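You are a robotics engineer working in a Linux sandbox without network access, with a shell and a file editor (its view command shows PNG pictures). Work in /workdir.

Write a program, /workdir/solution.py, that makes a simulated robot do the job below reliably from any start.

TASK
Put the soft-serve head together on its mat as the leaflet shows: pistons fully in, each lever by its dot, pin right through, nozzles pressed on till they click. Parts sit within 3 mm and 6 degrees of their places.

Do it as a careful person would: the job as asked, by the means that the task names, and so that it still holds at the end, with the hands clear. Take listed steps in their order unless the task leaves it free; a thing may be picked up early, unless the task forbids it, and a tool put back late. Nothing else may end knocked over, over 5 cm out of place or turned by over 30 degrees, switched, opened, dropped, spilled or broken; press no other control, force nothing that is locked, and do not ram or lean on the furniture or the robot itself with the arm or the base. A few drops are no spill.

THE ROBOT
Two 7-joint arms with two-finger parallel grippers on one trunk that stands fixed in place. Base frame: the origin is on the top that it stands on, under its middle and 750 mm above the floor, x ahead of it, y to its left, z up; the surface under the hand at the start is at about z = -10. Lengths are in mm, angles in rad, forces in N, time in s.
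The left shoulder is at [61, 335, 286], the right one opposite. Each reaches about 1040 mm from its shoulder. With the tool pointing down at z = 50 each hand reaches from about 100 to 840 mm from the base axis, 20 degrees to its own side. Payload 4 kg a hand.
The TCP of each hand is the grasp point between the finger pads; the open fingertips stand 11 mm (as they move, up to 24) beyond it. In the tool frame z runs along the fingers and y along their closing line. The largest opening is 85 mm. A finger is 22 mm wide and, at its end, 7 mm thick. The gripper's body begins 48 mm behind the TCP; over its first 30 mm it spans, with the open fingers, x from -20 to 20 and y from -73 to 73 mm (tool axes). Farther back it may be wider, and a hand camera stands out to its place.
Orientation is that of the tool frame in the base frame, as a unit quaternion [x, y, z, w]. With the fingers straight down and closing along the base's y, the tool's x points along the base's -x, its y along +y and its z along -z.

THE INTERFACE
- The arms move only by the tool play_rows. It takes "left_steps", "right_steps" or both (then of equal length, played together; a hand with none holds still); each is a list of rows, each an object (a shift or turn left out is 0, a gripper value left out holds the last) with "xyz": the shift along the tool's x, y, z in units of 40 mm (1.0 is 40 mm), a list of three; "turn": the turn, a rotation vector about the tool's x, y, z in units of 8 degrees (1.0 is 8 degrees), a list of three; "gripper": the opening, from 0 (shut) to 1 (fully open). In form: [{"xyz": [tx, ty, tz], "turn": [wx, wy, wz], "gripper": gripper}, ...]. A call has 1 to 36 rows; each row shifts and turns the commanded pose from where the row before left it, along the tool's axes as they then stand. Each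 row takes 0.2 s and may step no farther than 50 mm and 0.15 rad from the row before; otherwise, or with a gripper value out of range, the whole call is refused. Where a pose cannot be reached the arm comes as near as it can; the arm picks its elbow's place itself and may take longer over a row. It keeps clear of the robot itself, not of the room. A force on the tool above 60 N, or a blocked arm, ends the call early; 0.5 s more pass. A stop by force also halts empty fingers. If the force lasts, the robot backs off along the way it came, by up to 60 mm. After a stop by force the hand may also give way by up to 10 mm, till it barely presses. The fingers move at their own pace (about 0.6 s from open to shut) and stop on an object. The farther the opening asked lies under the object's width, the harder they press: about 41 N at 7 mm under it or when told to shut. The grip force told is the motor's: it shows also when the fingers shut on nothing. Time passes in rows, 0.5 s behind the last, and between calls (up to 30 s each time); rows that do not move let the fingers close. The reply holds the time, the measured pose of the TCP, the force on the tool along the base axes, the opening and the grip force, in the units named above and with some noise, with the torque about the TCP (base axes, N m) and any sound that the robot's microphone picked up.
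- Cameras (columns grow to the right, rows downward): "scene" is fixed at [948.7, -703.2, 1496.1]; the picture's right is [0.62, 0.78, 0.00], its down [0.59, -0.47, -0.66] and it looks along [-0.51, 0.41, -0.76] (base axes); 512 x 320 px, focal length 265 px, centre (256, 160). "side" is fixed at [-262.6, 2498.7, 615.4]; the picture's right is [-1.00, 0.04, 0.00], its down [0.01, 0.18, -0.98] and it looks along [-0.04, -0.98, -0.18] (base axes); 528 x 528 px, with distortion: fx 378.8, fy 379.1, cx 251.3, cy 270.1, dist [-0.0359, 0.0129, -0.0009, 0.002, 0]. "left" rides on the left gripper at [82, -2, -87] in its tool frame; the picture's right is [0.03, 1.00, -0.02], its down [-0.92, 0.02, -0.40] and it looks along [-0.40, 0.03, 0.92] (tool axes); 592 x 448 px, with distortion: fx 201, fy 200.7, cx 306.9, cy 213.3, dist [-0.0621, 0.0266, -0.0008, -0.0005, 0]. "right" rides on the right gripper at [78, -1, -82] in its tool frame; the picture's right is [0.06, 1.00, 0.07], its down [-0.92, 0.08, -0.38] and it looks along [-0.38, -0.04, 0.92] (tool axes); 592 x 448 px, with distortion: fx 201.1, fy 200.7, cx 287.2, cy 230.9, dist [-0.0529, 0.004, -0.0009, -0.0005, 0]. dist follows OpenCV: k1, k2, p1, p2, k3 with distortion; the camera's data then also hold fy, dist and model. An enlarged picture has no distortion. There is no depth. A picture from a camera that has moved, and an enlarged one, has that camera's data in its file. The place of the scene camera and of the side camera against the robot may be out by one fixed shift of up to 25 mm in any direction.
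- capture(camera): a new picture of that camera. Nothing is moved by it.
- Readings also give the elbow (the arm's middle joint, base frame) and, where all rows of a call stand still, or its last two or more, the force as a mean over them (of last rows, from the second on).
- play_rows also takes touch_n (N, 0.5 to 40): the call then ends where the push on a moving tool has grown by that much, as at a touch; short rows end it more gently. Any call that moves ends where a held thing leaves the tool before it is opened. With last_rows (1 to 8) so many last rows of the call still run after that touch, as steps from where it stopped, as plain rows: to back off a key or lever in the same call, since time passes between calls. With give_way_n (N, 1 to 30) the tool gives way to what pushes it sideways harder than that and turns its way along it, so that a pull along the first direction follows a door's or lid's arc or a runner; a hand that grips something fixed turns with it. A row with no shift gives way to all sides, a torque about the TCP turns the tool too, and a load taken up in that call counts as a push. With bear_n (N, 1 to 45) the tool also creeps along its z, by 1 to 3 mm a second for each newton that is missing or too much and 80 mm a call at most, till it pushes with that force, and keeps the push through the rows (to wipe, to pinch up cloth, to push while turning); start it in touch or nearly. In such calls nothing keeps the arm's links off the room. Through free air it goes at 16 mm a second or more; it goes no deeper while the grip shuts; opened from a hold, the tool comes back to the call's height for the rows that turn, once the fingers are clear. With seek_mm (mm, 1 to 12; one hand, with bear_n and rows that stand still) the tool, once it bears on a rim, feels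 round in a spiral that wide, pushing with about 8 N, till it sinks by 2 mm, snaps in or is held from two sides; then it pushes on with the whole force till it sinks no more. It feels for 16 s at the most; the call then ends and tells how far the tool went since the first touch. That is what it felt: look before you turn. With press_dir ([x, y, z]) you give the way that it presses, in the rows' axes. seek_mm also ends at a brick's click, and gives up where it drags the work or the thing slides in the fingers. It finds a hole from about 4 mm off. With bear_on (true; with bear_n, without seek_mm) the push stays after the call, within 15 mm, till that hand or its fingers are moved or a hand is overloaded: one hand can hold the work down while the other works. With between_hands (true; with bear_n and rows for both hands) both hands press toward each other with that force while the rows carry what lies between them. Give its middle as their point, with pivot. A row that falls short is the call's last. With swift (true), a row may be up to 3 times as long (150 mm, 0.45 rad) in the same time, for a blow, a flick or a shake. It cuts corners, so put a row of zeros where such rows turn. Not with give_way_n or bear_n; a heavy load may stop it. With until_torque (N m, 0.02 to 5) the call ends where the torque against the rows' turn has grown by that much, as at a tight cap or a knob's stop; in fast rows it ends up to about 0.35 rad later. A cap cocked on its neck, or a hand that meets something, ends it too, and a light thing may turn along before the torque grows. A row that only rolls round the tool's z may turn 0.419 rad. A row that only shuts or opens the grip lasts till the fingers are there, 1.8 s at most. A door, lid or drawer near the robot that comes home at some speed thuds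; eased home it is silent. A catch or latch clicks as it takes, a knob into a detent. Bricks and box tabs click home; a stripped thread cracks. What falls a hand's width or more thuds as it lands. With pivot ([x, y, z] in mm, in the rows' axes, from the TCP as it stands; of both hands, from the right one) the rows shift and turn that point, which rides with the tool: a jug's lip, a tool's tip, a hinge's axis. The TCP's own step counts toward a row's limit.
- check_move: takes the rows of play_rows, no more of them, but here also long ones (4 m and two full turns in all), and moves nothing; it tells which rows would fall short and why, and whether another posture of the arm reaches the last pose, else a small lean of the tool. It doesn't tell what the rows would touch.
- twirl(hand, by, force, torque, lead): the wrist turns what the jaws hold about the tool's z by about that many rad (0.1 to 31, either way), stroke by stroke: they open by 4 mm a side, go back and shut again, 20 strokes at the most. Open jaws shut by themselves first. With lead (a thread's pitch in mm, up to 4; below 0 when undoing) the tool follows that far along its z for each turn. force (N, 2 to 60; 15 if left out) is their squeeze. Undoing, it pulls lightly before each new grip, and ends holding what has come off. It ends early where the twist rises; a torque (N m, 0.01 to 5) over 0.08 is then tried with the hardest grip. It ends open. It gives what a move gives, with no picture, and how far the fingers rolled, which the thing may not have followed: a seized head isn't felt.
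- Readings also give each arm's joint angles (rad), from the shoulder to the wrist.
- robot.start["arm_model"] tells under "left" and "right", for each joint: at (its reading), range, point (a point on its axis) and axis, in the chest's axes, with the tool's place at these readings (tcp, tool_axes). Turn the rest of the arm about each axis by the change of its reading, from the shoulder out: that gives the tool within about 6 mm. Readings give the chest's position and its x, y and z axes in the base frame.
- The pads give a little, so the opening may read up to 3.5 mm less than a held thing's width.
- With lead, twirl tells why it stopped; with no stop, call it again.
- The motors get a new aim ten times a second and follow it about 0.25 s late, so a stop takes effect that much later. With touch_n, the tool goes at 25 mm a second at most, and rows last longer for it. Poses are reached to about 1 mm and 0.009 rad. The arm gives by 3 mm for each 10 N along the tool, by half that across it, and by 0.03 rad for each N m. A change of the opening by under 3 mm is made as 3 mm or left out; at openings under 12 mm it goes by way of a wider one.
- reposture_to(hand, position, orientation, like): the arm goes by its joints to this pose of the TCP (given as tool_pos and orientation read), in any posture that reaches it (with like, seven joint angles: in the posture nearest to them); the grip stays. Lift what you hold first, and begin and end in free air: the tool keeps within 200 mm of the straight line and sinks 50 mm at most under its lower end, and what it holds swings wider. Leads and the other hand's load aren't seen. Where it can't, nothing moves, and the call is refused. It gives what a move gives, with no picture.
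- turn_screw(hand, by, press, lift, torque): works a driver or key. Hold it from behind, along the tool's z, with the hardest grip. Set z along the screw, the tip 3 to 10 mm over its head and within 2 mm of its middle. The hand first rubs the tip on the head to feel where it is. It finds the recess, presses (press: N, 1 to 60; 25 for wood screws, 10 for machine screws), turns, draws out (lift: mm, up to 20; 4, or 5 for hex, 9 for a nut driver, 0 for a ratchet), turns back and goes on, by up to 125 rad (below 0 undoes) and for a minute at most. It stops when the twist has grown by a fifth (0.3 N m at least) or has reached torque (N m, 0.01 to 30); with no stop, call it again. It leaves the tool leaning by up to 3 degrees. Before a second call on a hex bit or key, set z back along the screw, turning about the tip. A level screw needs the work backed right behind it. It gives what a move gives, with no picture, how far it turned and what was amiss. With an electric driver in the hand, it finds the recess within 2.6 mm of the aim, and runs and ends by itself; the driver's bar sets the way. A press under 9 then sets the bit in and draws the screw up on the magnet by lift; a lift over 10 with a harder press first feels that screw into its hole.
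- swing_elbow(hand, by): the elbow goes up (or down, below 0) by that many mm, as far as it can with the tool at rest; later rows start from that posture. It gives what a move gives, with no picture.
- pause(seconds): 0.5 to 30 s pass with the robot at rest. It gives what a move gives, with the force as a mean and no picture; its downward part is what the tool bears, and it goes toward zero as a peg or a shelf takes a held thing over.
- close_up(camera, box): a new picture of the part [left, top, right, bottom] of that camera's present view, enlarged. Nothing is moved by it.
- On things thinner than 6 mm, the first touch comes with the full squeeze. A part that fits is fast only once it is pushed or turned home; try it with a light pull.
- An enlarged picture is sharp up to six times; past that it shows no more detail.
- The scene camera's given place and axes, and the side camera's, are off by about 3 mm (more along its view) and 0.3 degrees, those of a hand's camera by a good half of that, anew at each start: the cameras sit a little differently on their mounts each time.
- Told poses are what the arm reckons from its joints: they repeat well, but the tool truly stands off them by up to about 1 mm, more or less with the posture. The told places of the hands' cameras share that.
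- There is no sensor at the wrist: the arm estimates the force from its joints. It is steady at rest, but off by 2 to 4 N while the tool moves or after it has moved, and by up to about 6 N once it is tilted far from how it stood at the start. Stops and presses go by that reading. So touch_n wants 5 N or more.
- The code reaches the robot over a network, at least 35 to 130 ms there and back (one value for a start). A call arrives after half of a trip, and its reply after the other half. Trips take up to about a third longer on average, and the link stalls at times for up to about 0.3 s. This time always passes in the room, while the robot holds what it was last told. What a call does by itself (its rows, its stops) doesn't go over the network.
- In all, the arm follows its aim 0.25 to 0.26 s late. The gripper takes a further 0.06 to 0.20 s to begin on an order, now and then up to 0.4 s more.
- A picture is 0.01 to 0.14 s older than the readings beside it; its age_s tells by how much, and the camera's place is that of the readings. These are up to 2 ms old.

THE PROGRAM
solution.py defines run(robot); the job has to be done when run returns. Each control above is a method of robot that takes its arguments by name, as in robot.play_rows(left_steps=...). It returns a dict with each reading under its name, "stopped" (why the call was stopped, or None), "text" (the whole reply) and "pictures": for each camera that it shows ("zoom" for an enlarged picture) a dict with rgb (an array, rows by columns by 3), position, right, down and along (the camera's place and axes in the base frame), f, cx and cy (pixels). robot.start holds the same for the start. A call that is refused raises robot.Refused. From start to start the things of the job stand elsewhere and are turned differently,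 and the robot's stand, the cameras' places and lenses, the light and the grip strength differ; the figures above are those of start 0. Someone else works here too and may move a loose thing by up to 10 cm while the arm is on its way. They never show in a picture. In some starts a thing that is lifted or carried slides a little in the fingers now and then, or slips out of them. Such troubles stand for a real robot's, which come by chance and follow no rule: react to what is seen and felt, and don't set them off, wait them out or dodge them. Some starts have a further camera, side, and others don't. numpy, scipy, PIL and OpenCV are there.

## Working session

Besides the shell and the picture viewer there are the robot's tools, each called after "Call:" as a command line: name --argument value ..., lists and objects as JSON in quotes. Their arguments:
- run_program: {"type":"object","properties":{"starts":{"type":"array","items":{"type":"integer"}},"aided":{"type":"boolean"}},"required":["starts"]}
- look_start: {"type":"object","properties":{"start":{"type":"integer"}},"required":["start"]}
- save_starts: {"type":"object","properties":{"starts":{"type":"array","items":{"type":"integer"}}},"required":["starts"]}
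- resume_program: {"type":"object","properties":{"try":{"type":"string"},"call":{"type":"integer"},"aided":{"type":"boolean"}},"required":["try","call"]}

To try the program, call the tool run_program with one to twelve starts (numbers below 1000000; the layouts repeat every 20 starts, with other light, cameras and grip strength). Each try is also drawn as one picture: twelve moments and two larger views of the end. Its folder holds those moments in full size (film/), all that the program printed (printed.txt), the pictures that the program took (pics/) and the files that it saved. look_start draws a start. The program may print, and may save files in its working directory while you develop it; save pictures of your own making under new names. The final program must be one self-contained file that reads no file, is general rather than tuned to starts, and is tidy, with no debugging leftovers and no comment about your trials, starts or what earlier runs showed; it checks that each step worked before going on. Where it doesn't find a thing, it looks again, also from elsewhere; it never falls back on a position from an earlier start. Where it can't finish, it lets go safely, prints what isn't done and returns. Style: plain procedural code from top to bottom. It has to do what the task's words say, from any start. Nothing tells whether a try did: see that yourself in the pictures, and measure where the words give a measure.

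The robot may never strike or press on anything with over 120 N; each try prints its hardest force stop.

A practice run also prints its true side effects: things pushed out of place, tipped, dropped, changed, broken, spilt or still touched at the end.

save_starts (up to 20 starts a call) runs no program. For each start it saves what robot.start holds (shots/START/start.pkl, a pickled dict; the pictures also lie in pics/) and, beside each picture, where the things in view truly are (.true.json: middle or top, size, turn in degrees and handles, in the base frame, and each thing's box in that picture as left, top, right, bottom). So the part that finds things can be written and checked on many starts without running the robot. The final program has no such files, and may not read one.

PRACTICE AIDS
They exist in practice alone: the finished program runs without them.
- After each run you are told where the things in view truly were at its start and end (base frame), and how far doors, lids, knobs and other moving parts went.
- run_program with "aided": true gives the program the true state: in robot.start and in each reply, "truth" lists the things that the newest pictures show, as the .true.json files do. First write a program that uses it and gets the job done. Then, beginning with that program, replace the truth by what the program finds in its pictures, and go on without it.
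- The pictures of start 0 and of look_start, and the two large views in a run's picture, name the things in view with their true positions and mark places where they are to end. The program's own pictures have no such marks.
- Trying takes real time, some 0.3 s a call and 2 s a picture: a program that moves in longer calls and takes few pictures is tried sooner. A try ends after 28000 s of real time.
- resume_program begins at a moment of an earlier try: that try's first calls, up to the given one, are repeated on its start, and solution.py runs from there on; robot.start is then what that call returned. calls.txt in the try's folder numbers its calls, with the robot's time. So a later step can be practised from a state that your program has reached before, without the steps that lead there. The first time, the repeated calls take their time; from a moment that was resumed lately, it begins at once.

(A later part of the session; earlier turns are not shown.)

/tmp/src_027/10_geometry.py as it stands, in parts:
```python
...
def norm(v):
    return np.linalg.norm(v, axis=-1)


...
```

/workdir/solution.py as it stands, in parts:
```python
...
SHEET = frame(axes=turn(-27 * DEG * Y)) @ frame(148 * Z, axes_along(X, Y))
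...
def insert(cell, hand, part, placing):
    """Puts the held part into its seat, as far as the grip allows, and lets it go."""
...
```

Call:
run_program --starts '[270,271,272,273,274,275,276,277,278,279]'

```text
start 270: the program ran to its end; ended at 999 s after 591 calls; force stops 0; side effects: none; picture: runs/039_start270/film.png
truly, at the start (base frame, mm): piston middle [670.0, 210.0, 26.0], turned 175.0 degrees; piston middle [595.0, 217.0, 26.0], turned 175.0 degrees; piston middle [518.0, 222.0, 26.0], turned -5.0 degrees; pivot pin middle [602.0, 324.0, 26.0], turned -95.0 degrees; brown lever middle [583.0, -403.0, 17.0], turned -144.0 degrees; yellow lever middle [757.0, -431.0, 17.0], turned -93.0 degrees; pink lever middle [653.0, -377.0, 43.0], turned 104.0 degrees; air bleed stopper middle [787.0, -384.0, 26.0], turned 122.0 degrees; air bleed stopper middle [608.0, -359.0, 26.0], turned -169.0 degrees; star nozzle middle [782.0, -319.0, 27.0], turned -91.0 degrees; star nozzle middle [712.0, -290.0, 27.0], turned -23.0 degrees; star nozzle middle [644.0, -262.0, 27.0], turned 54.0 degrees; piston drying board middle [597.0, 251.0, 13.0], turned 85.0 degrees; blue napkin middle [146.0, -475.0, 16.0], its own corners [[247.0, -545.0, -1.0], [252.0, -451.0, -1.0], [43.0, -473.0, -1.0], [170.0, -545.0, 23.0]], 25% lying open; soft-serve head leaflet middle [364.0, -157.0, 131.0], turned 103.0 degrees; dispenser block middle [631.0, -58.0, 39.0], turned 6.0 degrees
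truly, at the end (base frame, mm): piston middle [629.0, -34.0, 28.0], turned 6.0 degrees; piston middle [578.0, -39.0, 28.0], turned 6.0 degrees; piston middle [681.0, -29.0, 28.0], turned 6.0 degrees; pivot pin middle [635.0, -23.0, 64.0], turned -85.0 degrees; brown lever middle [576.0, -26.0, 83.0], turned 6.0 degrees; yellow lever middle [629.0, -21.0, 83.0], turned 6.0 degrees; pink lever middle [680.0, -15.0, 83.0], turned 6.0 degrees; air bleed stopper middle [608.0, -69.0, 51.0], turned -67.0 degrees; air bleed stopper middle [659.0, -64.0, 51.0], turned -144.0 degrees; star nozzle middle [584.0, -104.0, 29.0], turned 6.0 degrees; star nozzle middle [636.0, -99.0, 29.0], turned 5.0 degrees; star nozzle middle [688.0, -93.0, 29.0], turned -174.0 degrees; piston drying board middle [597.0, 251.0, 13.0], turned 85.0 degrees; lever drying board middle [689.0, -352.0, 19.0], turned 67.0 degrees; soft-serve head leaflet middle [364.0, -157.0, 131.0], turned 103.0 degrees; blue napkin middle [146.0, -475.0, 16.0], its own corners [[247.0, -545.0, -1.0], [252.0, -451.0, -1.0], [43.0, -473.0, -1.0], [170.0, -545.0, 23.0]], 25% lying open
the nozzle slipped out of the fingers
the pink lever slipped out of the fingers
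The head is put together.

start 271: the program ran to its end; ended at 922 s after 550 calls; force stops 0; side effects: none; picture: runs/039_start271/film.png
truly, at the start (base frame, mm): piston middle [686.0, 216.0, 22.0], turned 144.0 degrees; piston middle [627.0, 259.0, 22.0], turned 144.0 degrees; piston middle [568.0, 302.0, 22.0], turned 144.0 degrees; pivot pin middle [686.0, 343.0, 22.0], turned -126.0 degrees; brown lever middle [683.0, -495.0, 3.0], turned -47.0 degrees; yellow lever middle [789.0, -337.0, 13.0], turned 130.0 degrees; pink lever middle [692.0, -378.0, 13.0], turned -43.0 degrees; air bleed stopper middle [628.0, -428.0, 22.0], turned -36.0 degrees; air bleed stopper middle [830.0, -343.0, 22.0], turned -90.0 degrees; star nozzle middle [705.0, -238.0, 24.0], turned 37.0 degrees; star nozzle middle [646.0, -281.0, 23.0], turned -53.0 degrees; star nozzle middle [589.0, -325.0, 24.0], turned 39.0 degrees; soft-serve head leaflet middle [370.0, -100.0, 128.0], turned 92.0 degrees; lever drying board middle [687.0, -330.0, 15.0], turned 127.0 degrees; dispenser block middle [640.0, -57.0, 35.0], turned 8.0 degrees; rubber bar mat middle [637.0, -36.0, -1.0], turned 98.0 degrees
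truly, at the end (base frame, mm): piston middle [691.0, -36.0, 24.0], turned 7.0 degrees; piston middle [591.0, -48.0, 24.0], turned 7.0 degrees; piston middle [641.0, -42.0, 24.0], turned 7.0 degrees; pivot pin middle [646.0, -31.0, 58.0], turned -84.0 degrees; brown lever middle [590.0, -35.0, 77.0], turned 7.0 degrees; yellow lever middle [640.0, -29.0, 77.0], turned 7.0 degrees; pink lever middle [690.0, -23.0, 77.0], turned 6.0 degrees; air bleed stopper middle [670.0, -70.0, 46.0], turned 35.0 degrees; air bleed stopper middle [621.0, -76.0, 46.0], turned 36.0 degrees; star nozzle middle [699.0, -98.0, 25.0], turned 7.0 degrees; star nozzle middle [599.0, -111.0, 25.0], turned 9.0 degrees; star nozzle middle [649.0, -105.0, 25.0], turned 7.0 degrees; piston drying board middle [646.0, 286.0, 10.0], turned 54.0 degrees; lever drying board middle [687.0, -330.0, 15.0], turned 127.0 degrees; blue napkin middle [170.0, -490.0, 13.0], its own corners [[273.0, -556.0, -4.0], [275.0, -463.0, -4.0], [67.0, -491.0, -4.0], [196.0, -559.0, 20.0]], 25% lying open
The head is put together.

start 272: the program ran to its end; ended at 976 s after 555 calls; force stops 0; side effects: none; picture: runs/039_start272/film.png
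truly, at the start (base frame, mm): piston middle [646.0, 112.0, 22.0], turned -4.0 degrees; piston middle [570.0, 118.0, 22.0], turned -4.0 degrees; piston middle [493.0, 124.0, 22.0], turned -3.0 degrees; pivot pin middle [578.0, 229.0, 22.0], turned -94.0 degrees; brown lever middle [450.0, -437.0, 10.0], turned 5.0 degrees; yellow lever middle [670.0, -491.0, 13.0], turned 175.0 degrees; pink lever middle [551.0, -448.0, 13.0], turned 96.0 degrees; air bleed stopper middle [707.0, -404.0, 23.0], turned 131.0 degrees; air bleed stopper middle [664.0, -453.0, 23.0], turned -147.0 degrees; star nozzle middle [665.0, -336.0, 24.0], turned -58.0 degrees; star nozzle middle [588.0, -329.0, 24.0], turned -5.0 degrees; star nozzle middle [518.0, -315.0, 24.0], turned -107.0 degrees; lever drying board middle [585.0, -396.0, 15.0], turned 85.0 degrees; soft-serve head leaflet middle [283.0, -121.0, 127.0], turned 84.0 degrees; dispenser block middle [553.0, -138.0, 36.0], turned -2.0 degrees; rubber bar mat middle [553.0, -116.0, -2.0], turned 88.0 degrees
truly, at the end (base frame, mm): piston middle [505.0, -115.0, 25.0], turned -2.0 degrees; piston middle [559.0, -118.0, 25.0], turned -3.0 degrees; piston middle [612.0, -120.0, 25.0], turned -2.0 degrees; pivot pin middle [565.0, -107.0, 61.0], turned -92.0 degrees; brown lever middle [506.0, -101.0, 80.0], turned -3.0 degrees; yellow lever middle [559.0, -104.0, 80.0], turned -2.0 degrees; pink lever middle [613.0, -107.0, 80.0], turned -4.0 degrees; air bleed stopper middle [584.0, -152.0, 47.0], turned -136.0 degrees; air bleed stopper middle [530.0, -150.0, 47.0], turned 41.0 degrees; star nozzle middle [555.0, -184.0, 25.0], turned -2.0 degrees; star nozzle middle [502.0, -182.0, 25.0], turned -2.0 degrees; star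 nozzle middle [609.0, -187.0, 25.0], turned -3.0 degrees; lever drying board middle [585.0, -396.0, 15.0], turned 85.0 degrees; piston drying board middle [573.0, 154.0, 10.0], turned 86.0 degrees; dispenser block middle [557.0, -142.0, 36.0], turned -3.0 degrees
the piston slipped out of the fingers
The head is put together.

start 273: the program ran to its end; ended at 795 s after 515 calls; force stops 0; side effects: none; picture: runs/039_start273/film.png
truly, at the start (base frame, mm): piston middle [691.0, 230.0, 23.0], turned -169.0 degrees; piston middle [621.0, 216.0, 23.0], turned 11.0 degrees; piston middle [553.0, 203.0, 23.0], turned -169.0 degrees; pivot pin middle [601.0, 315.0, 23.0], turned -79.0 degrees; brown lever middle [708.0, -348.0, 55.0], turned 38.0 degrees; yellow lever middle [762.0, -394.0, 15.0], turned -79.0 degrees; pink lever middle [721.0, -310.0, 24.0], turned -105.0 degrees; air bleed stopper middle [662.0, -356.0, 24.0], turned 150.0 degrees; air bleed stopper middle [701.0, -279.0, 24.0], turned -172.0 degrees; star nozzle middle [787.0, -201.0, 24.0], turned -166.0 degrees; star nozzle middle [717.0, -213.0, 25.0], turned 10.0 degrees; star nozzle middle [648.0, -225.0, 24.0], turned -170.0 degrees; soft-serve head leaflet middle [377.0, -83.0, 130.0], turned 101.0 degrees; dispenser block middle [654.0, -34.0, 35.0], turned 10.0 degrees; piston drying board middle [615.0, 248.0, 11.0], turned 101.0 degrees; rubber bar mat middle [650.0, -14.0, 1.0], turned 100.0 degrees
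truly, at the end (base frame, mm): piston middle [701.0, -6.0, 25.0], turned 11.0 degrees; piston middle [605.0, -24.0, 25.0], turned 11.0 degrees; piston middle [654.0, -15.0, 25.0], turned 11.0 degrees; pivot pin middle [657.0, -5.0, 58.0], turned -79.0 degrees; brown lever middle [604.0, -12.0, 76.0], turned 11.0 degrees; yellow lever middle [651.0, -2.0, 76.0], turned 12.0 degrees; pink lever middle [699.0, 6.0, 76.0], turned 11.0 degrees; air bleed stopper middle [636.0, -50.0, 46.0], turned 163.0 degrees; air bleed stopper middle [683.0, -41.0, 46.0], turned -121.0 degrees; star nozzle middle [713.0, -66.0, 26.0], turned 11.0 degrees; star nozzle middle [617.0, -84.0, 26.0], turned 11.0 degrees; star nozzle middle [665.0, -76.0, 26.0], turned 10.0 degrees; piston drying board middle [615.0, 248.0, 11.0], turned 101.0 degrees; lever drying board middle [730.0, -273.0, 17.0], turned 100.0 degrees; blue napkin middle [193.0, -479.0, 15.0], its own corners [[298.0, -542.0, -2.0], [297.0, -449.0, -2.0], [90.0, -482.0, -2.0], [221.0, -547.0, 22.0]], 25% lying open
The head is put together.

start 274: the program ran to its end; ended at 1181 s after 773 calls; force stops 0; side effects: none; picture: runs/039_start274/film.png
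truly, at the start (base frame, mm): piston middle [401.0, 403.0, 15.0], turned -140.0 degrees; piston middle [347.0, 358.0, 15.0], turned -140.0 degrees; piston middle [294.0, 313.0, 16.0], turned -140.0 degrees; pivot pin middle [282.0, 434.0, 16.0], turned -50.0 degrees; brown lever middle [600.0, -154.0, 7.0], turned 47.0 degrees; yellow lever middle [792.0, 1.0, 4.0], turned -133.0 degrees; pink lever middle [651.0, -109.0, 17.0], turned -39.0 degrees; air bleed stopper middle [760.0, -38.0, 16.0], turned -151.0 degrees; air bleed stopper middle [668.0, -117.0, 16.0], turned -119.0 degrees; star nozzle middle [655.0, 43.0, 17.0], turned 47.0 degrees; star nozzle middle [608.0, -7.0, 17.0], turned -125.0 degrees; star nozzle middle [564.0, -56.0, 17.0], turned 133.0 degrees; piston drying board middle [326.0, 383.0, 4.0], turned 130.0 degrees; blue napkin middle [244.0, -440.0, 8.0], its own corners [[365.0, -458.0, -9.0], [329.0, -372.0, -9.0], [150.0, -482.0, -9.0], [296.0, -492.0, 15.0]], 25% lying open; dispenser block middle [498.0, 147.0, 28.0], turned 32.0 degrees; rubber bar mat middle [486.0, 165.0, -7.0], turned 122.0 degrees
truly, at the end (base frame, mm): piston middle [451.0, 132.0, 18.0], turned 35.0 degrees; piston middle [490.0, 160.0, 18.0], turned 35.0 degrees; piston middle [530.0, 187.0, 18.0], turned 35.0 degrees; pivot pin middle [489.0, 171.0, 51.0], turned -55.0 degrees; brown lever middle [444.0, 142.0, 68.0], turned 34.0 degrees; yellow lever middle [483.0, 170.0, 68.0], turned 35.0 degrees; pink lever middle [523.0, 198.0, 68.0], turned 35.0 degrees; air bleed stopper middle [528.0, 149.0, 39.0], turned -135.0 degrees; air bleed stopper middle [488.0, 122.0, 39.0], turned 96.0 degrees; star nozzle middle [525.0, 110.0, 19.0], turned 35.0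 degrees; star nozzle middle [565.0, 138.0, 19.0], turned 34.0 degrees; star nozzle middle [486.0, 82.0, 19.0], turned 36.0 degrees; piston drying board middle [326.0, 383.0, 4.0], turned 130.0 degrees; blue napkin middle [244.0, -440.0, 8.0], its own corners [[365.0, -458.0, -9.0], [329.0, -372.0, -9.0], [150.0, -482.0, -9.0], [296.0, -492.0, 15.0]], 25% lying open; rubber bar mat middle [486.0, 165.0, -7.0], turned 122.0 degrees; dispenser block middle [503.0, 142.0, 28.0], turned 35.0 degrees
the nozzle is no longer where it lay
the yellow lever doesn't go in
The head is put together.

start 275: the program ran to its end; ended at 980 s after 555 calls; force stops 0; side effects: none; picture: runs/039_start275/film.png
truly, at the start (base frame, mm): piston middle [645.0, 362.0, 22.0], turned 172.0 degrees; piston middle [572.0, 373.0, 23.0], turned 172.0 degrees; piston middle [499.0, 383.0, 22.0], turned 172.0 degrees; pivot pin middle [585.0, 477.0, 23.0], turned -98.0 degrees; brown lever middle [492.0, -284.0, 4.0], turned -107.0 degrees; yellow lever middle [592.0, -231.0, 14.0], turned -162.0 degrees; pink lever middle [489.0, -92.0, 14.0], turned 7.0 degrees; air bleed stopper middle [455.0, -178.0, 23.0], turned 20.0 degrees; air bleed stopper middle [655.0, -219.0, 13.0], turned -149.0 degrees; star nozzle middle [579.0, -91.0, 24.0], turned -9.0 degrees; star nozzle middle [506.0, -79.0, 24.0], turned -60.0 degrees; star nozzle middle [433.0, -67.0, 24.0], turned -9.0 degrees; piston drying board middle [576.0, 407.0, 10.0], turned 82.0 degrees; soft-serve head leaflet middle [233.0, 137.0, 129.0], turned 77.0 degrees; dispenser block middle [513.0, 100.0, 36.0], turned -11.0 degrees; lever drying board middle [499.0, -143.0, 16.0], turned 81.0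 degrees
truly, at the end (base frame, mm): piston middle [564.0, 108.0, 25.0], turned -13.0 degrees; piston middle [514.0, 120.0, 25.0], turned -13.0 degrees; piston middle [464.0, 132.0, 25.0], turned -13.0 degrees; pivot pin middle [523.0, 129.0, 60.0], turned -103.0 degrees; brown lever middle [468.0, 144.0, 78.0], turned -14.0 degrees; yellow lever middle [518.0, 133.0, 78.0], turned -14.0 degrees; pink lever middle [567.0, 121.0, 78.0], turned -12.0 degrees; air bleed stopper middle [482.0, 94.0, 47.0], turned -55.0 degrees; air bleed stopper middle [532.0, 83.0, 47.0], turned -131.0 degrees; star nozzle middle [450.0, 69.0, 26.0], turned -13.0 degrees; star nozzle middle [550.0, 46.0, 26.0], turned 165.0 degrees; star nozzle middle [500.0, 58.0, 26.0], turned -14.0 degrees; piston drying board middle [576.0, 407.0, 10.0], turned 82.0 degrees; lever drying board middle [499.0, -143.0, 16.0], turned 81.0 degrees
the piston slipped out of the fingers
The head is put together.

start 276: the program ran to its end; ended at 942 s after 641 calls; force stops 0; side effects: none; picture: runs/039_start276/film.png
truly, at the start (base frame, mm): piston middle [703.0, 470.0, 17.0], turned -153.0 degrees; piston middle [637.0, 436.0, 17.0], turned -153.0 degrees; piston middle [572.0, 403.0, 17.0], turned -153.0 degrees; pivot pin middle [587.0, 529.0, 17.0], turned -63.0 degrees; brown lever middle [492.0, -128.0, 8.0], turned 62.0 degrees; yellow lever middle [714.0, -179.0, 8.0], turned -89.0 degrees; pink lever middle [615.0, -99.0, 49.0], turned -10.0 degrees; air bleed stopper middle [665.0, -74.0, 18.0], turned -95.0 degrees; air bleed stopper middle [570.0, -208.0, 8.0], turned 24.0 degrees; star nozzle middle [704.0, -41.0, 19.0], turned 71.0 degrees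; star nozzle middle [632.0, -28.0, 19.0], turned 75.0 degrees; star nozzle middle [558.0, -15.0, 19.0], turned -12.0 degrees; soft-serve head leaflet middle [300.0, 88.0, 123.0], turned 92.0 degrees; piston drying board middle [621.0, 466.0, 5.0], turned 117.0 degrees; dispenser block middle [592.0, 154.0, 30.0], turned -6.0 degrees; lever drying board middle [617.0, -91.0, 10.0], turned 80.0 degrees
truly, at the end (base frame, mm): piston middle [648.0, 171.0, 19.0], turned -5.0 degrees; piston middle [597.0, 175.0, 19.0], turned -4.0 degrees; piston middle [546.0, 179.0, 19.0], turned -5.0 degrees; pivot pin middle [604.0, 185.0, 53.0], turned 85.0 degrees; brown lever middle [547.0, 192.0, 72.0], turned -5.0 degrees; yellow lever middle [597.0, 188.0, 72.0], turned -5.0 degrees; pink lever middle [649.0, 185.0, 72.0], turned -5.0 degrees; air bleed stopper middle [568.0, 146.0, 41.0], turned -132.0 degrees; air bleed stopper middle [619.0, 141.0, 41.0], turned -153.0 degrees; star nozzle middle [592.0, 112.0, 20.0], turned -4.0 degrees; star nozzle middle [643.0, 107.0, 20.0], turned -4.0 degrees; star nozzle middle [541.0, 116.0, 20.0], turned -5.0 degrees; piston drying board middle [621.0, 466.0, 5.0], turned 117.0 degrees; dispenser block middle [595.0, 152.0, 29.0], turned -5.0 degrees; rubber bar mat middle [597.0, 172.0, -7.0], turned 85.0 degrees
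truly, parts that move: brown cake box lid flap turns from 90 (shut) to 0 (open) degrees: 0 at the start, 0 to 0 on the way, 0 at the end
The head is put together.

start 277: the program ran to its end; ended at 1024 s after 611 calls; force stops 0; side effects: none; picture: runs/039_start277/film.png
truly, at the start (base frame, mm): piston middle [741.0, 371.0, 23.0], turned 164.0 degrees; piston middle [672.0, 390.0, 23.0], turned 164.0 degrees; piston middle [603.0, 410.0, 23.0], turned 164.0 degrees; pivot pin middle [699.0, 490.0, 23.0], turned -106.0 degrees; brown lever middle [440.0, -113.0, 15.0], turned -105.0 degrees; yellow lever middle [765.0, -184.0, 5.0], turned -11.0 degrees; pink lever middle [638.0, -135.0, 15.0], turned 37.0 degrees; air bleed stopper middle [612.0, -255.0, 14.0], turned 127.0 degrees; air bleed stopper middle [814.0, -174.0, 5.0], turned 132.0 degrees; star nozzle middle [702.0, -79.0, 25.0], turned -7.0 degrees; star nozzle middle [630.0, -70.0, 25.0], turned 3.0 degrees; star nozzle middle [558.0, -60.0, 25.0], turned 124.0 degrees; soft-serve head leaflet middle [346.0, 101.0, 130.0], turned 77.0 degrees; dispenser block middle [630.0, 116.0, 36.0], turned -9.0 degrees; piston drying board middle [680.0, 423.0, 12.0], turned 74.0 degrees; rubber bar mat middle [633.0, 137.0, 1.0], turned 81.0 degrees
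truly, at the end (base frame, mm): piston middle [684.0, 130.0, 26.0], turned -7.0 degrees; piston middle [585.0, 143.0, 26.0], turned -7.0 degrees; piston middle [634.0, 136.0, 26.0], turned -7.0 degrees; pivot pin middle [642.0, 146.0, 60.0], turned -97.0 degrees; brown lever middle [587.0, 156.0, 78.0], turned -7.0 degrees; yellow lever middle [636.0, 149.0, 78.0], turned -7.0 degrees; pink lever middle [686.0, 143.0, 78.0], turned -7.0 degrees; air bleed stopper middle [605.0, 109.0, 47.0], turned -45.0 degrees; air bleed stopper middle [655.0, 102.0, 47.0], turned 143.0 degrees; star nozzle middle [626.0, 74.0, 27.0], turned -8.0 degrees; star nozzle middle [577.0, 81.0, 27.0], turned -7.0 degrees; star nozzle middle [676.0, 67.0, 26.0], turned -6.0 degrees; piston drying board middle [681.0, 423.0, 12.0], turned 74.0 degrees; lever drying board middle [620.0, -132.0, 17.0], turned 83.0 degrees
The head is put together.

start 278: the program ran to its end; ended at 909 s after 588 calls; force stops 0; side effects: none; picture: runs/039_start278/film.png
truly, at the start (base frame, mm): piston middle [745.0, 187.0, 22.0], turned -156.0 degrees; piston middle [672.0, 154.0, 22.0], turned -156.0 degrees; piston middle [600.0, 121.0, 22.0], turned -156.0 degrees; pivot pin middle [624.0, 257.0, 23.0], turned -66.0 degrees; brown lever middle [625.0, -377.0, 13.0], turned -6.0 degrees; yellow lever middle [802.0, -439.0, 10.0], turned 166.0 degrees; pink lever middle [709.0, -389.0, 24.0], turned 137.0 degrees; air bleed stopper middle [532.0, -420.0, 23.0], turned 47.0 degrees; air bleed stopper middle [719.0, -461.0, 23.0], turned 166.0 degrees; star nozzle middle [755.0, -343.0, 24.0], turned -73.0 degrees; star nozzle middle [675.0, -325.0, 24.0], turned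 -15.0 degrees; star nozzle middle [598.0, -305.0, 24.0], turned -14.0 degrees; soft-serve head leaflet middle [353.0, -172.0, 127.0], turned 88.0 degrees; blue napkin middle [100.0, -485.0, 11.0], its own corners [[192.0, -566.0, -6.0], [207.0, -473.0, -6.0], [-3.0, -471.0, -6.0], [115.0, -557.0, 19.0]], 25% lying open
truly, at the end (base frame, mm): piston middle [685.0, -100.0, 25.0], turned -1.0 degrees; piston middle [574.0, -99.0, 24.0], turned 0.0 degrees; piston middle [629.0, -100.0, 24.0], turned 0.0 degrees; pivot pin middle [636.0, -88.0, 62.0], turned -91.0 degrees; brown lever middle [573.0, -84.0, 82.0], turned 0.0 degrees; yellow lever middle [630.0, -85.0, 82.0], turned 0.0 degrees; pink lever middle [685.0, -87.0, 82.0], turned 0.0 degrees; air bleed stopper middle [657.0, -134.0, 48.0], turned 57.0 degrees; air bleed stopper middle [600.0, -133.0, 48.0], turned -65.0 degrees; star nozzle middle [573.0, -168.0, 25.0], turned -1.0 degrees; star nozzle middle [628.0, -169.0, 25.0], turned -1.0 degrees; star nozzle middle [683.0, -169.0, 25.0], turned -1.0 degrees; lever drying board middle [661.0, -393.0, 15.0], turned 76.0 degrees; soft-serve head leaflet middle [353.0, -172.0, 127.0], turned 88.0 degrees; piston drying board middle [657.0, 187.0, 9.0], turned 114.0 degrees; tea cup middle [159.0, 648.0, 209.0], turned 120.0 degrees
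the brown lever slipped out of the fingers
The head is put together.

start 279: the program ran to its end; ended at 910 s after 554 calls; force stops 0; side effects: none; picture: runs/039_start279/film.png
truly, at the start (base frame, mm): piston middle [707.0, 124.0, 18.0], turned 171.0 degrees; piston middle [632.0, 137.0, 18.0], turned 171.0 degrees; piston middle [557.0, 149.0, 18.0], turned 171.0 degrees; pivot pin middle [648.0, 245.0, 19.0], turned -99.0 degrees; brown lever middle [569.0, -376.0, 9.0], turned -7.0 degrees; yellow lever middle [778.0, -505.0, 6.0], turned 102.0 degrees; pink lever middle [646.0, -400.0, 9.0], turned -7.0 degrees; air bleed stopper middle [786.0, -399.0, 19.0], turned -14.0 degrees; air bleed stopper middle [617.0, -414.0, 19.0], turned 140.0 degrees; star nozzle middle [768.0, -327.0, 20.0], turned -113.0 degrees; star nozzle middle [692.0, -319.0, 20.0], turned 82.0 degrees; star nozzle middle [617.0, -310.0, 20.0], turned -71.0 degrees; soft-serve head leaflet middle [373.0, -111.0, 124.0], turned 89.0 degrees; lever drying board middle [688.0, -385.0, 12.0], turned 83.0 degrees; dispenser block middle [643.0, -112.0, 32.0], turned 3.0 degrees; rubber bar mat middle [642.0, -93.0, -6.0], turned 93.0 degrees
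truly, at the end (base frame, mm): piston middle [699.0, -90.0, 21.0], turned 2.0 degrees; piston middle [593.0, -92.0, 21.0], turned 1.0 degrees; piston middle [646.0, -91.0, 21.0], turned 1.0 degrees; pivot pin middle [652.0, -79.0, 57.0], turned -89.0 degrees; brown lever middle [593.0, -76.0, 76.0], turned 1.0 degrees; yellow lever middle [645.0, -76.0, 76.0], turned 2.0 degrees; pink lever middle [699.0, -76.0, 76.0], turned 1.0 degrees; air bleed stopper middle [673.0, -122.0, 44.0], turned -29.0 degrees; air bleed stopper middle [620.0, -123.0, 44.0], turned -142.0 degrees; star nozzle middle [595.0, -157.0, 22.0], turned 1.0 degrees; star nozzle middle [647.0, -156.0, 22.0], turned 1.0 degrees; star nozzle middle [700.0, -155.0, 22.0], turned 1.0 degrees; lever drying board middle [687.0, -385.0, 12.0], turned 83.0 degrees; piston drying board middle [638.0, 172.0, 6.0], turned 81.0 degrees; blue napkin middle [133.0, -499.0, 8.0], its own corners [[229.0, -575.0, -8.0], [240.0, -482.0, -8.0], [30.0, -490.0, -8.0], [152.0, -570.0, 16.0]], 25% lying open
The head is put together.
```

```bash
cd /workdir && ls runs/039_start270 runs/039_start270/film && ls runs/039_start270/pics | head -30 && ls runs/039_start270/pics | wc -l && ls dev v | head -120
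```

```text
runs/039_start270:
calls.txt
film
film.png
pics
printed.txt
solution.py

runs/039_start270/film:
00_0s.png
01_32s.png
02_99s.png
03_128s.png
04_165s.png
05_246s.png
06_305s.png
07_431s.png
08_533s.png
09_657s.png
10_905s.png
11_999s.png
000_left.json
000_left.png
000_right.json
000_right.png
000_scene.json
000_scene.png
000_side.json
000_side.png
010_zoom.json
010_zoom.png
011_zoom.json
011_zoom.png
012_left.json
012_left.png
013_right.json
013_right.png
014_zoom.json
014_zoom.png
015_zoom.json
015_zoom.png
018_zoom.json
018_zoom.png
020_zoom.json
020_zoom.png
023_zoom.json
023_zoom.png
026_zoom.json
026_zoom.png
029_left.json
029_left.png
372
dev:
an.py
base.py
blk.py
blk1.pkl
blob2.py
blob3.py
blob4.py
cal.pkl
cells
cradle.py
drift.py
drop.py
ds.py
e1.py
ed.py
ev.py
g1.pkl
g18.pkl
h1.py
h2.py
k0.py
lay.py
leaf2.py
leaf3.py
lev.py
lev2.py
lg.py
mc.py
meas.py
meas2.py
meas3.py
mkcells.py
mock.py
mont.py
noz.py
noz2.py
only.py
ortho.py
par.sh
plan.py
rec2.py
resume.py
seat.py
seg.py
sh.py
slip.py
slips.py
snap.py
star.py
t1.py
t2.py
t3.py
t5.py
t_blk.py
t_blob.py
t_find.py
t_pad.py
tf.sh
tl.py
touch.py
trace.py
twin.py
wide.py
x1.py
x10.py
x11.py
x2.py
x3.py
x4.py
x5.py
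x6.py
x7.py
x8.py
x9.py
xcommon.py

v:
a.jpg
a.png
b.png
t0.png
t00.png
t01.png
t02.png
t03.png
t04.png
t05.png
t06.png
t07.png
t08.png
t09.png
t1.png
t10.png
t11.png
t2.png
t3.png
t4.png
t5.png
```

View /workdir/runs/039_start270/film.png

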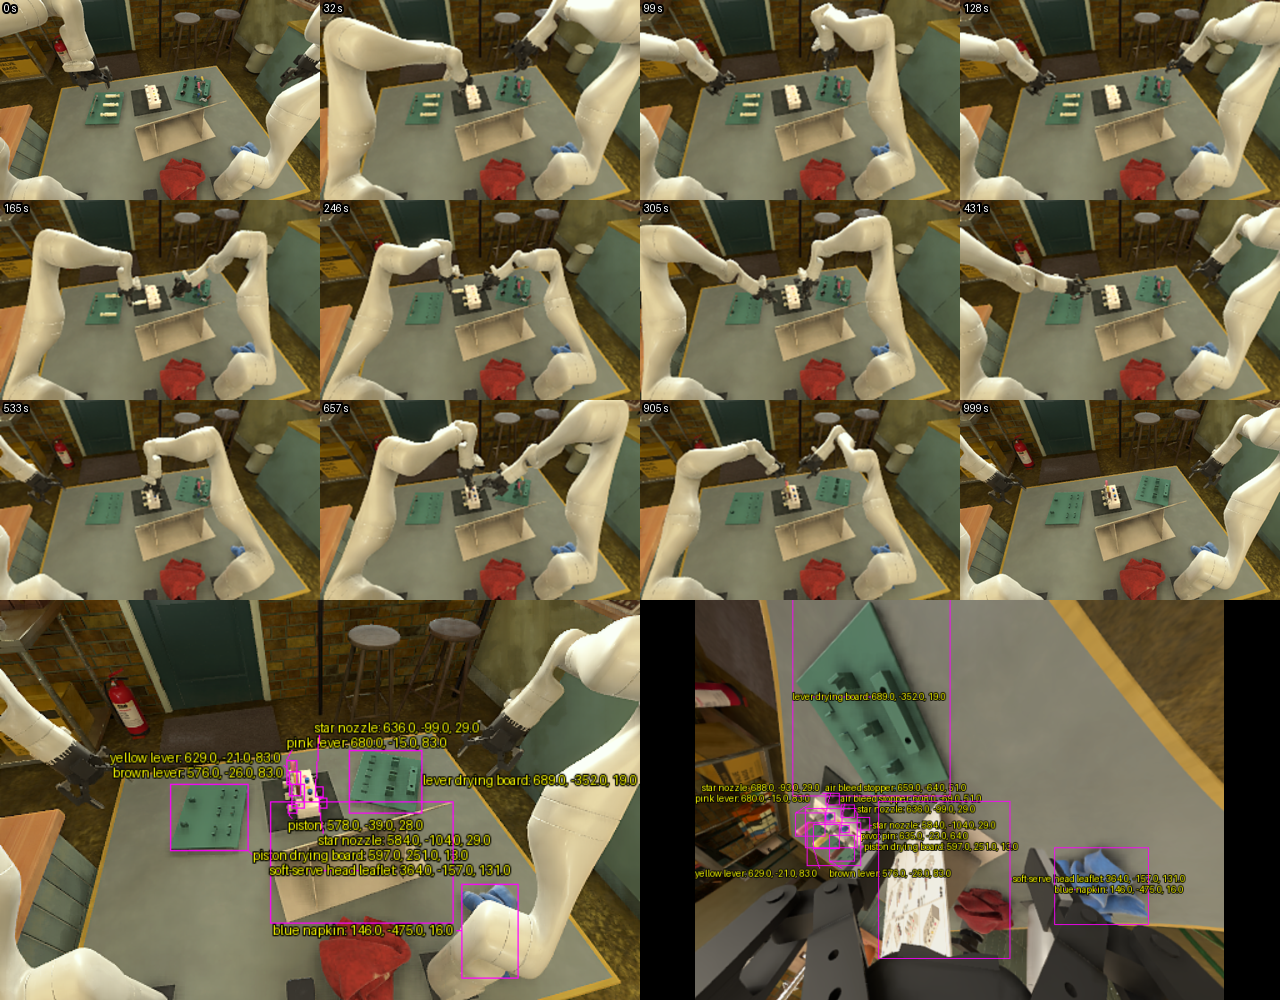

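```bash
cd /workdir && cat > dev/endcheck.py <<'E'
import numpy as np
D={
270:dict(a=6,P=[[629,-34,28],[578,-39,28],[681,-29,28]],pin=[635,-23,64],L=[[576,-26,83],[629,-21,83],[680,-15,83]],S=[[608,-69,51],[659,-64,51]],N=[[584,-104,29],[636,-99,29],[688,-93,29]]),
271:dict(a=7,P=[[691,-36,24],[591,-48,24],[641,-42,24]],pin=[646,-31,58],L=[[590,-35,77],[640,-29,77],[690,-23,77]],S=[[670,-70,46],[621,-76,46]],N=[[699,-98,25],[599,-111,25],[649,-105,25]]),
272:dict(a=-2.5,P=[[505,-115,25],[559,-118,25],[612,-120,25]],pin=[565,-107,61],L=[[506,-101,80],[559,-104,80],[613,-107,80]],S=[[584,-152,47],[530,-150,47]],N=[[555,-184,25],[502,-182,25],[609,-187,25]]),
273:dict(a=11,P=[[701,-6,25],[605,-24,25],[654,-15,25]],pin=[657,-5,58],L=[[604,-12,76],[651,-2,76],[699,6,76]],S=[[636,-50,46],[683,-41,46]],N=[[713,-66,26],[617,-84,26],[665,-76,26]]),
274:dict(a=35,P=[[451,132,18],[490,160,18],[530,187,18]],pin=[489,171,51],L=[[444,142,68],[483,170,68],[523,198,68]],S=[[528,149,39],[488,122,39]],N=[[525,110,19],[565,138,19],[486,82,19]]),
275:dict(a=-13,P=[[564,108,25],[514,120,25],[464,132,25]],pin=[523,129,60],L=[[468,144,78],[518,133,78],[567,121,78]],S=[[482,94,47],[532,83,47]],N=[[450,69,26],[550,46,26],[500,58,26]]),
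276:dict(a=-5,P=[[648,171,19],[597,175,19],[546,179,19]],pin=[604,185,53],L=[[547,192,72],[597,188,72],[649,185,72]],S=[[568,146,41],[619,141,41]],N=[[592,112,20],[643,107,20],[541,116,20]]),
277:dict(a=-7,P=[[684,130,26],[585,143,26],[634,136,26]],pin=[642,146,60],L=[[587,156,78],[636,149,78],[686,143,78]],S=[[605,109,47],[655,102,47]],N=[[626,74,27],[577,81,27],[676,67,26]]),
278:dict(a=-.5,P=[[685,-100,25],[574,-99,24],[629,-100,24]],pin=[636,-88,62],L=[[573,-84,82],[630,-85,82],[685,-87,82]],S=[[657,-134,48],[600,-133,48]],N=[[573,-168,25],[628,-169,25],[683,-169,25]]),
279:dict(a=1,P=[[699,-90,21],[593,-92,21],[646,-91,21]],pin=[652,-79,57],L=[[593,-76,76],[645,-76,76],[699,-76,76]],S=[[673,-122,44],[620,-123,44]],N=[[595,-157,22],[647,-156,22],[700,-155,22]]),
}
np.set_printoptions(precision=1,suppress=True,linewidth=220)
for s,d in D.items():
    a=np.radians(d['a']);R=np.array([[np.cos(a),np.sin(a),0],[-np.sin(a),np.cos(a),0],[0,0,1]])
    P=np.array(d['P'],float);P=P[np.argsort(P@R[0])]
    v=P[2]-P[0];a=np.arctan2(v[1],v[0]);k=np.linalg.norm(v)/104
    R=np.array([[np.cos(a),np.sin(a),0],[-np.sin(a),np.cos(a),0],[0,0,1]])
    o=np.mean(d['S'],0);o[2]=P[:,2].mean()
    f=lambda X:(np.atleast_2d(X)-o)@R.T/k
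    print(s,'k %.2f'%k,'piston y',f(P)[:,1],'nozzle y',f(d['N'])[:,1],'stopper z',f(d['S'])[:,2],'lever x',f(d['L'])[:,0],'y',f(d['L'])[:,1],'z',f(d['L'])[0,2].round(1),'pin',f(d['pin'])[0])
E
python dev/endcheck.py; cat dev/leaf3.py | head -80; for s in 270 271 274; do ls runs/039_start$s/pics/*.png | tail -5; tail -8 runs/039_start$s/calls.txt | cut -c1-160; done
```

```text
270 k 1.00 piston y [32.9 32.9 32.9] nozzle y [-32.7 -32.8 -31.8] stopper z [23.1 23.1] lever x [-53.6  -0.1  51.5] y [46.1 45.9 47. ] z 55.3 pin [ 5.7 43.4 36.2]
271 k 0.97 piston y [32.3 32.3 32.3] nozzle y [-32.2 -33.2 -33.2] stopper z [22.7 22.7] lever x [-52.2  -0.2  51.8] y [45.8 45.8 45.8] z 54.7 pin [ 5.7 43.  35.1]
272 k 1.03 piston y [32.6 32.1 32.6] nozzle y [-32.1 -32.6 -32.6] stopper z [21.4 21.4] lever x [-51.7  -0.2  52.3] y [46.2 45.7 45.2] z 53.4 pin [ 5.8 43.  35. ]
273 k 0.94 piston y [33.2 33.  33.2] nozzle y [-32. -32. -33.] stopper z [22.4 22.4] lever x [-51.5  -0.4  51.4] y [45.9 47.2 46.1] z 54.3 pin [ 5.3 42.9 35.1]
274 k 0.93 piston y [32.1 32.8 32.1] nozzle y [-33.1 -33.  -33.9] stopper z [22.7 22.7] lever x [-52.7  -0.9  51.9] y [45.3 46.  46.2] z 54.0 pin [ 5.1 43.2 35.7]
275 k 0.99 piston y [32.6 32.6 32.6] nozzle y [-32.6 -31.6 -31.6] stopper z [22.2 22.2] lever x [-51.4   0.3  51.3] y [45.4 46.4 46.1] z 53.6 pin [ 6.2 43.6 35.4]
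276 k 0.98 piston y [32.2 32.2 32.2] nozzle y [-32.  -33.1 -32. ] stopper z [22.4 22.4] lever x [-51.    0.   52.9] y [45.5 45.4 46.5] z 53.9 pin [ 7.3 42.9 34.6]
277 k 0.96 piston y [32.6 32.  32.6] nozzle y [-33.1 -32.5 -33.5] stopper z [21.9 21.9] lever x [-51.3   0.3  52.7] y [46.3 45.7 46.3] z 54.2 pin [ 6.9 43.5 35.4]
278 k 1.07 piston y [31.9 31.4 31.9] nozzle y [-32.8 -33.3 -32.8] stopper z [22.2 22.2] lever x [-52.4   1.   52.5] y [45.9 45.4 44. ] z 54.0 pin [ 6.6 42.7 35.3]
279 k 1.02 piston y [30.9 30.9 30.9] nozzle y [-32.9 -32.9 -32.9] stopper z [22.6 22.6] lever x [-51.6  -0.6  52.4] y [46.6 45.6 44.6] z 54.0 pin [ 6.2 42.6 35.3]
exec(open('/workdir/dev/ev.py').read())
data = pickle.load(open('/tmp/leaf.pkl', 'rb'))[int(sys.argv[1])::2]
lo = collections.defaultdict(list)
for run, pose, tr in data[:22]:
    out = []; ev = events(run, 'find_level'); final = {t.kind: t.pose for t in events(run, 'fit_part')[0].load()[0].things}; final['leaflet'] = pose; done = set()
    for e in ev:
        a = e.load(); cell, t, views = a[:3]
        if t.kind in done: continue
        done.add(t.kind); greys = [v.grey.copy() for v in views]
        for d in (0, 0.2, -0.2):
            t.pose = None
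            for v, g in zip(views, greys): v.grey = g + np.float32([0, 0, d])
            r = find_level(*a)
            bad = not r or moved(t.form, t.pose, final[t.kind]) > 45
            if bad: out.append((t.kind, d, r and count_edges(views, t.form, t.pose, 2).round()))
            elif not d: lo[t.kind].append(int(count_edges(views, t.form, t.pose, 2)[0]))
    if out: print(run[-12:], out, flush=True)
print({k: sorted(v)[:5] for k, v in lo.items()})
runs/039_start270/pics/617_zoom.png
runs/039_start270/pics/633_zoom.png
runs/039_start270/pics/634_zoom.png
runs/039_start270/pics/637_zoom.png
runs/039_start270/pics/638_zoom.png
580 984.8 s close_up
581 984.9 s close_up
582 986.4 s reposture_to
583 987.3 s reposture_to
584 987.4 s close_up
585 987.5 s close_up
586 993.6 s reposture_to
587 998.9 s reposture_to
runs/039_start271/pics/568_zoom.png
runs/039_start271/pics/588_zoom.png
runs/039_start271/pics/589_zoom.png
runs/039_start271/pics/592_zoom.png
runs/039_start271/pics/593_zoom.png
542 909.6 s close_up
543 909.7 s close_up
544 911.2 s reposture_to
545 912.1 s reposture_to
546 912.2 s close_up
547 912.3 s close_up
548 918.2 s reposture_to
549 922.4 s reposture_to
runs/039_start274/pics/799_zoom.png
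runs/039_start274/pics/816_zoom.png
runs/039_start274/pics/817_zoom.png
runs/039_start274/pics/820_zoom.png
runs/039_start274/pics/821_zoom.png
765 1163.0 s close_up
766 1163.1 s close_up
767 1164.7 s reposture_to
768 1165.5 s reposture_to
769 1165.6 s close_up
770 1165.7 s close_up
771 1177.6 s reposture_to
772 1181.3 s reposture_to
```

```bash
cd /workdir && F=""; for s in 270 271 272 273 274 275 276 277 278 279; do F="$F $(ls runs/039_start$s/pics/*_zoom.png | tail -1)"; done; python dev/mont.py v/a.jpg 4 450 $F; cat dev/mont.py; cat runs/039_start270/pics/010_zoom.json; grep -n "leaflet" solution.py | head -40
```

```text
import sys,cv2,numpy as np,glob,os
def mont(files,out,cols=3,w=592):
    ims=[]
    for f in files:
        im=cv2.imread(f) if isinstance(f,str) else f
        h=int(w*448/592); s=min(w/im.shape[1],h/im.shape[0])
        t=cv2.resize(im,None,fx=s,fy=s,interpolation=cv2.INTER_AREA)[:h,:w]
        im=np.zeros((h,w,3),np.uint8); im[:t.shape[0],:t.shape[1]]=t
        if isinstance(f,str): cv2.putText(im,'/'.join(f.split('/')[-3::2])[:-4],(5,15),0,0.45,(0,255,255),1)
        ims.append(im)
    while len(ims)%cols: ims.append(ims[0]*0)
    cv2.imwrite(out,np.vstack([np.hstack(ims[i:i+cols]) for i in range(0,len(ims),cols)]))
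if __name__=='__main__':
    mont(sys.argv[4:],sys.argv[1],int(sys.argv[2]),int(sys.argv[3]))
{"position": [575.9, 360.1, 366.7], "right": [0.9326, -0.2034, 0.2981], "down": [-0.3587, -0.4324, 0.8273], "along": [-0.0393, -0.8785, -0.4762], "f": 449.0, "cx": 311.6, "cy": 98.4, "age_s": 0.031}287:def leaflet_shape():
308:    "leaflet": leaflet_shape(),
627:def arm_clearance(cell, hand, tool, joints, other_spine=None, leaflet=True):
628:    """The room that the arm's links have from the leaflet and from the other arm."""
633:    if leaflet and cell.leaflet.pose is not None:
634:        sheet = apply(cell.leaflet.pose, cell.leaflet.form.skin[::3])
640:    """Whether the arm reaches a pose clear of the leaflet, and of the other arm with its tool so placed."""
900:    "leaflet": [(apply(SHEET, rectangle(195, 133, 0)), "paper", 1.2),
935:    if found > max(30, wanted * (0.3 if thing is cell.leaflet else 0.15)):
1026:        share = 0 if thing.colour == part.colour else {"block": 0.5, "leaflet": 0.2}.get(thing.kind, 1)
1295:        wanted = {"leaflet": 7 + from_parts, "counter": 14, "block": 2}.get(
1559:                 arm_clearance(cell, hand, tool, joints, spine_now(cell, OTHER[hand]), leaflet=False))
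2054:    block, leaflet = new_thing("block"), new_thing("leaflet")
2055:    cell = Record(robot=robot, reading=robot.start, table=-7.0, block=block, leaflet=leaflet,
2056:                  things=[block, leaflet], parts=[], held=dict.fromkeys(HANDS), clicks=0, stops=[],
2084:    """The parts in the leaflet's order, each with its seat."""
2097:    """Finds the block and the leaflet, and from the block the job's size and the table's height."""
2107:    if not find_level(cell, cell.leaflet, wides, block.pose[:3, 3] - 180 * X, 260):
2108:        search(cell, [cell.leaflet], block.pose[:3, 3] - 180 * X, [(20, 60, 480), (60, 55, 480)])
```

View /workdir/v/a.jpg

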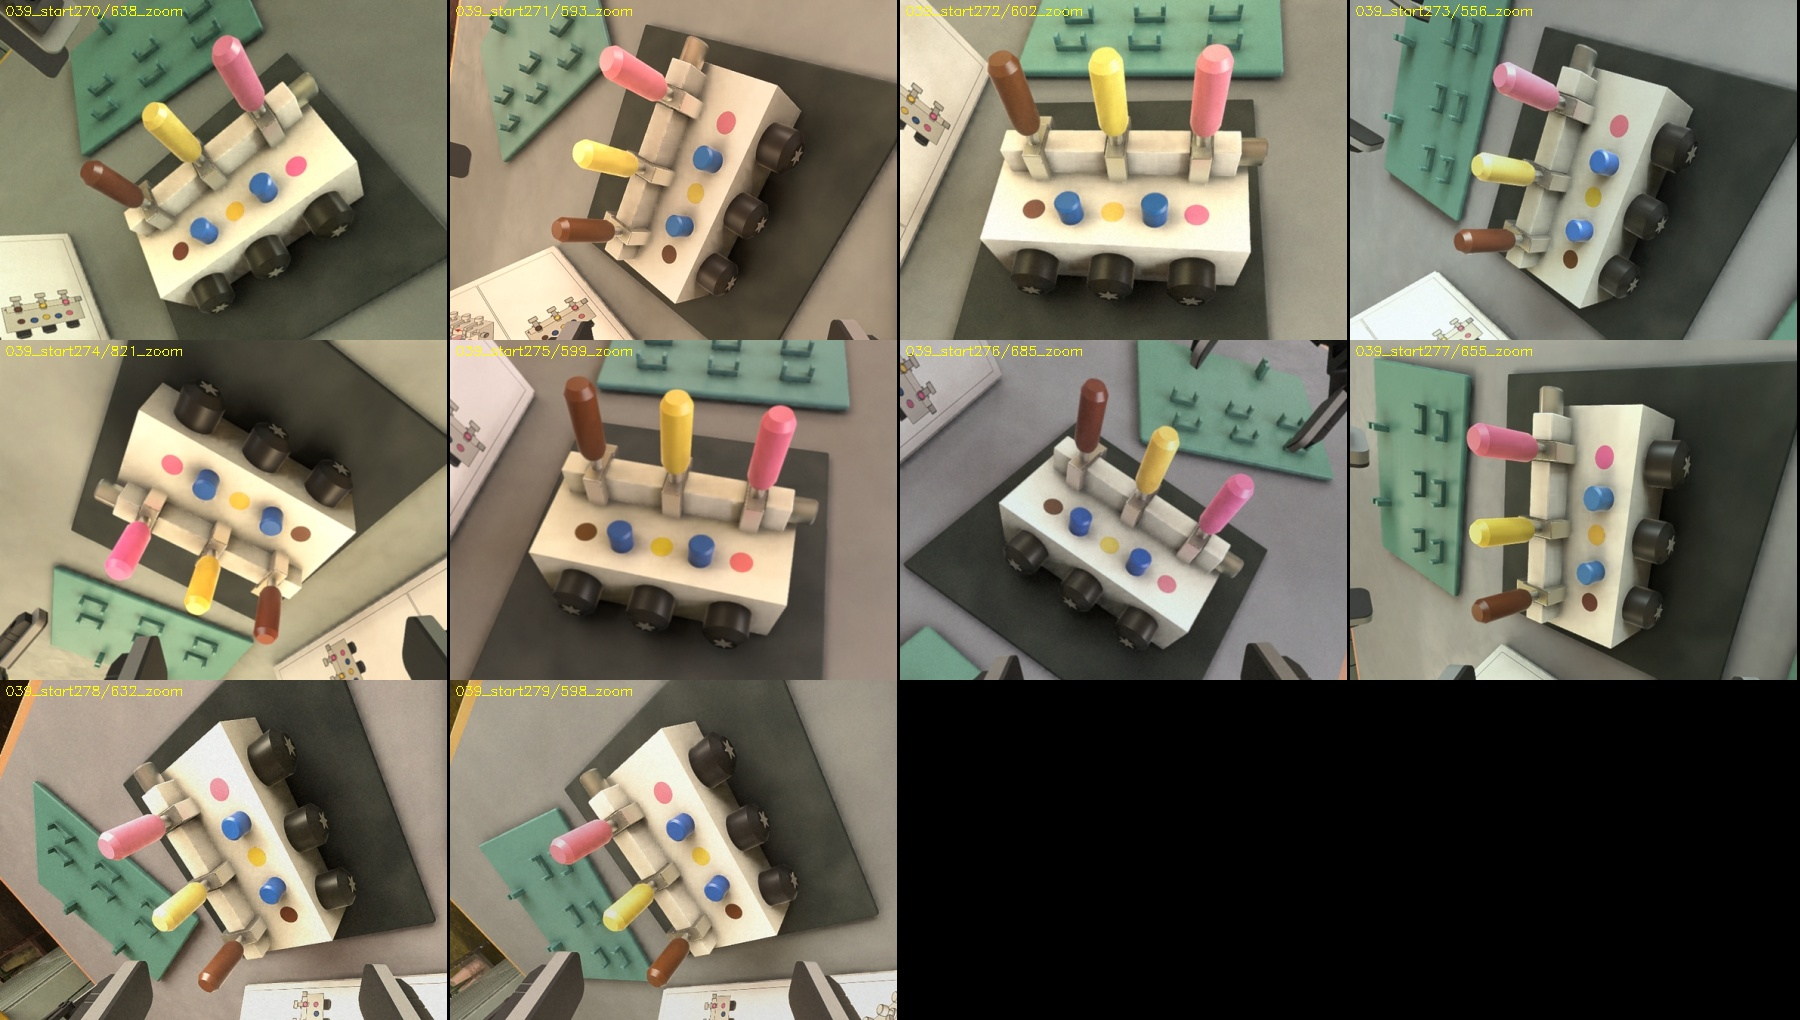

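```bash
cd /workdir && grep -n "SHEET" solution.py | head; sed -n 283,296p solution.py; cat runs/039_start270/pics/012_left.json; cat > dev/leaf5.py <<'E'
import sys,glob,json,cv2,numpy as np
sys.path.insert(0,'/workdir')
import solution as S
T={270:([364,-157,131],103),271:([370,-100,128],92),272:([283,-121,127],84),273:([377,-83,130],101),275:([233,137,129],77),276:([300,88,123],92),277:([346,101,130],77),278:([353,-172,127],88),279:([373,-111,124],89)}
print(S.SHEET.round(2))
E
python dev/leaf5.py; ls shots | tr '\n' ' '
```

```text
895:SHEET = frame(axes=turn(-27 * DEG * Y)) @ frame(148 * Z, axes_along(X, Y))
900:    "leaflet": [(apply(SHEET, rectangle(195, 133, 0)), "paper", 1.2),
901:                (apply(SHEET, rectangle(226, 164, 0)), "paper", -1)],
        pieces.append(box((x - 4, x + 4), (72 + 3.5 * side, 72 + 9.6 * side), (9.5, 29.5)))
    return join(pieces)


def leaflet_shape():
    """The sheet, facing along x with the middle of its foot at the origin, and the room that its stand takes."""
    sheet = placed(box((-3, 0), (-210, 210), (0, 297), 10), frame(axes=turn(-27 * DEG * Y)))
    return join([sheet, shape(skin=box((-190, -70), (-210, 210), (0, 130), 16).skin)])


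def counter_shape():
    """The bounds of the work on the left, in the block's frame: the counter's edge and the things on it."""
    return join([box((-450, -25), (628, 720), (60, 178), 9), box((-450, 300), (720, 721), (178, 650), 22)])

{"position": [575.9, 360.1, 366.7], "right": [0.9326, -0.2033, 0.2981], "down": [-0.3587, -0.4324, 0.8273], "along": [-0.0393, -0.8785, -0.4762], "f": 192.3, "cx": 291.8, "cy": 212.8, "fy": 192.3, "dist": [-0.0594, 0.0231, -0.0008, -0.0011, 0], "model": "radial", "age_s": 0.044}[[  0.    -0.45   0.89 -67.19]
 [  1.     0.     0.     0.  ]
 [  0.     0.89   0.45 131.87]
 [  0.     0.     0.     1.  ]]
0 1 10 1001 11 12 13 14 15 16 18 19 2 20 21 22 23 3 37 4 41 5 54321 57 6 7 8 9 999997 
```

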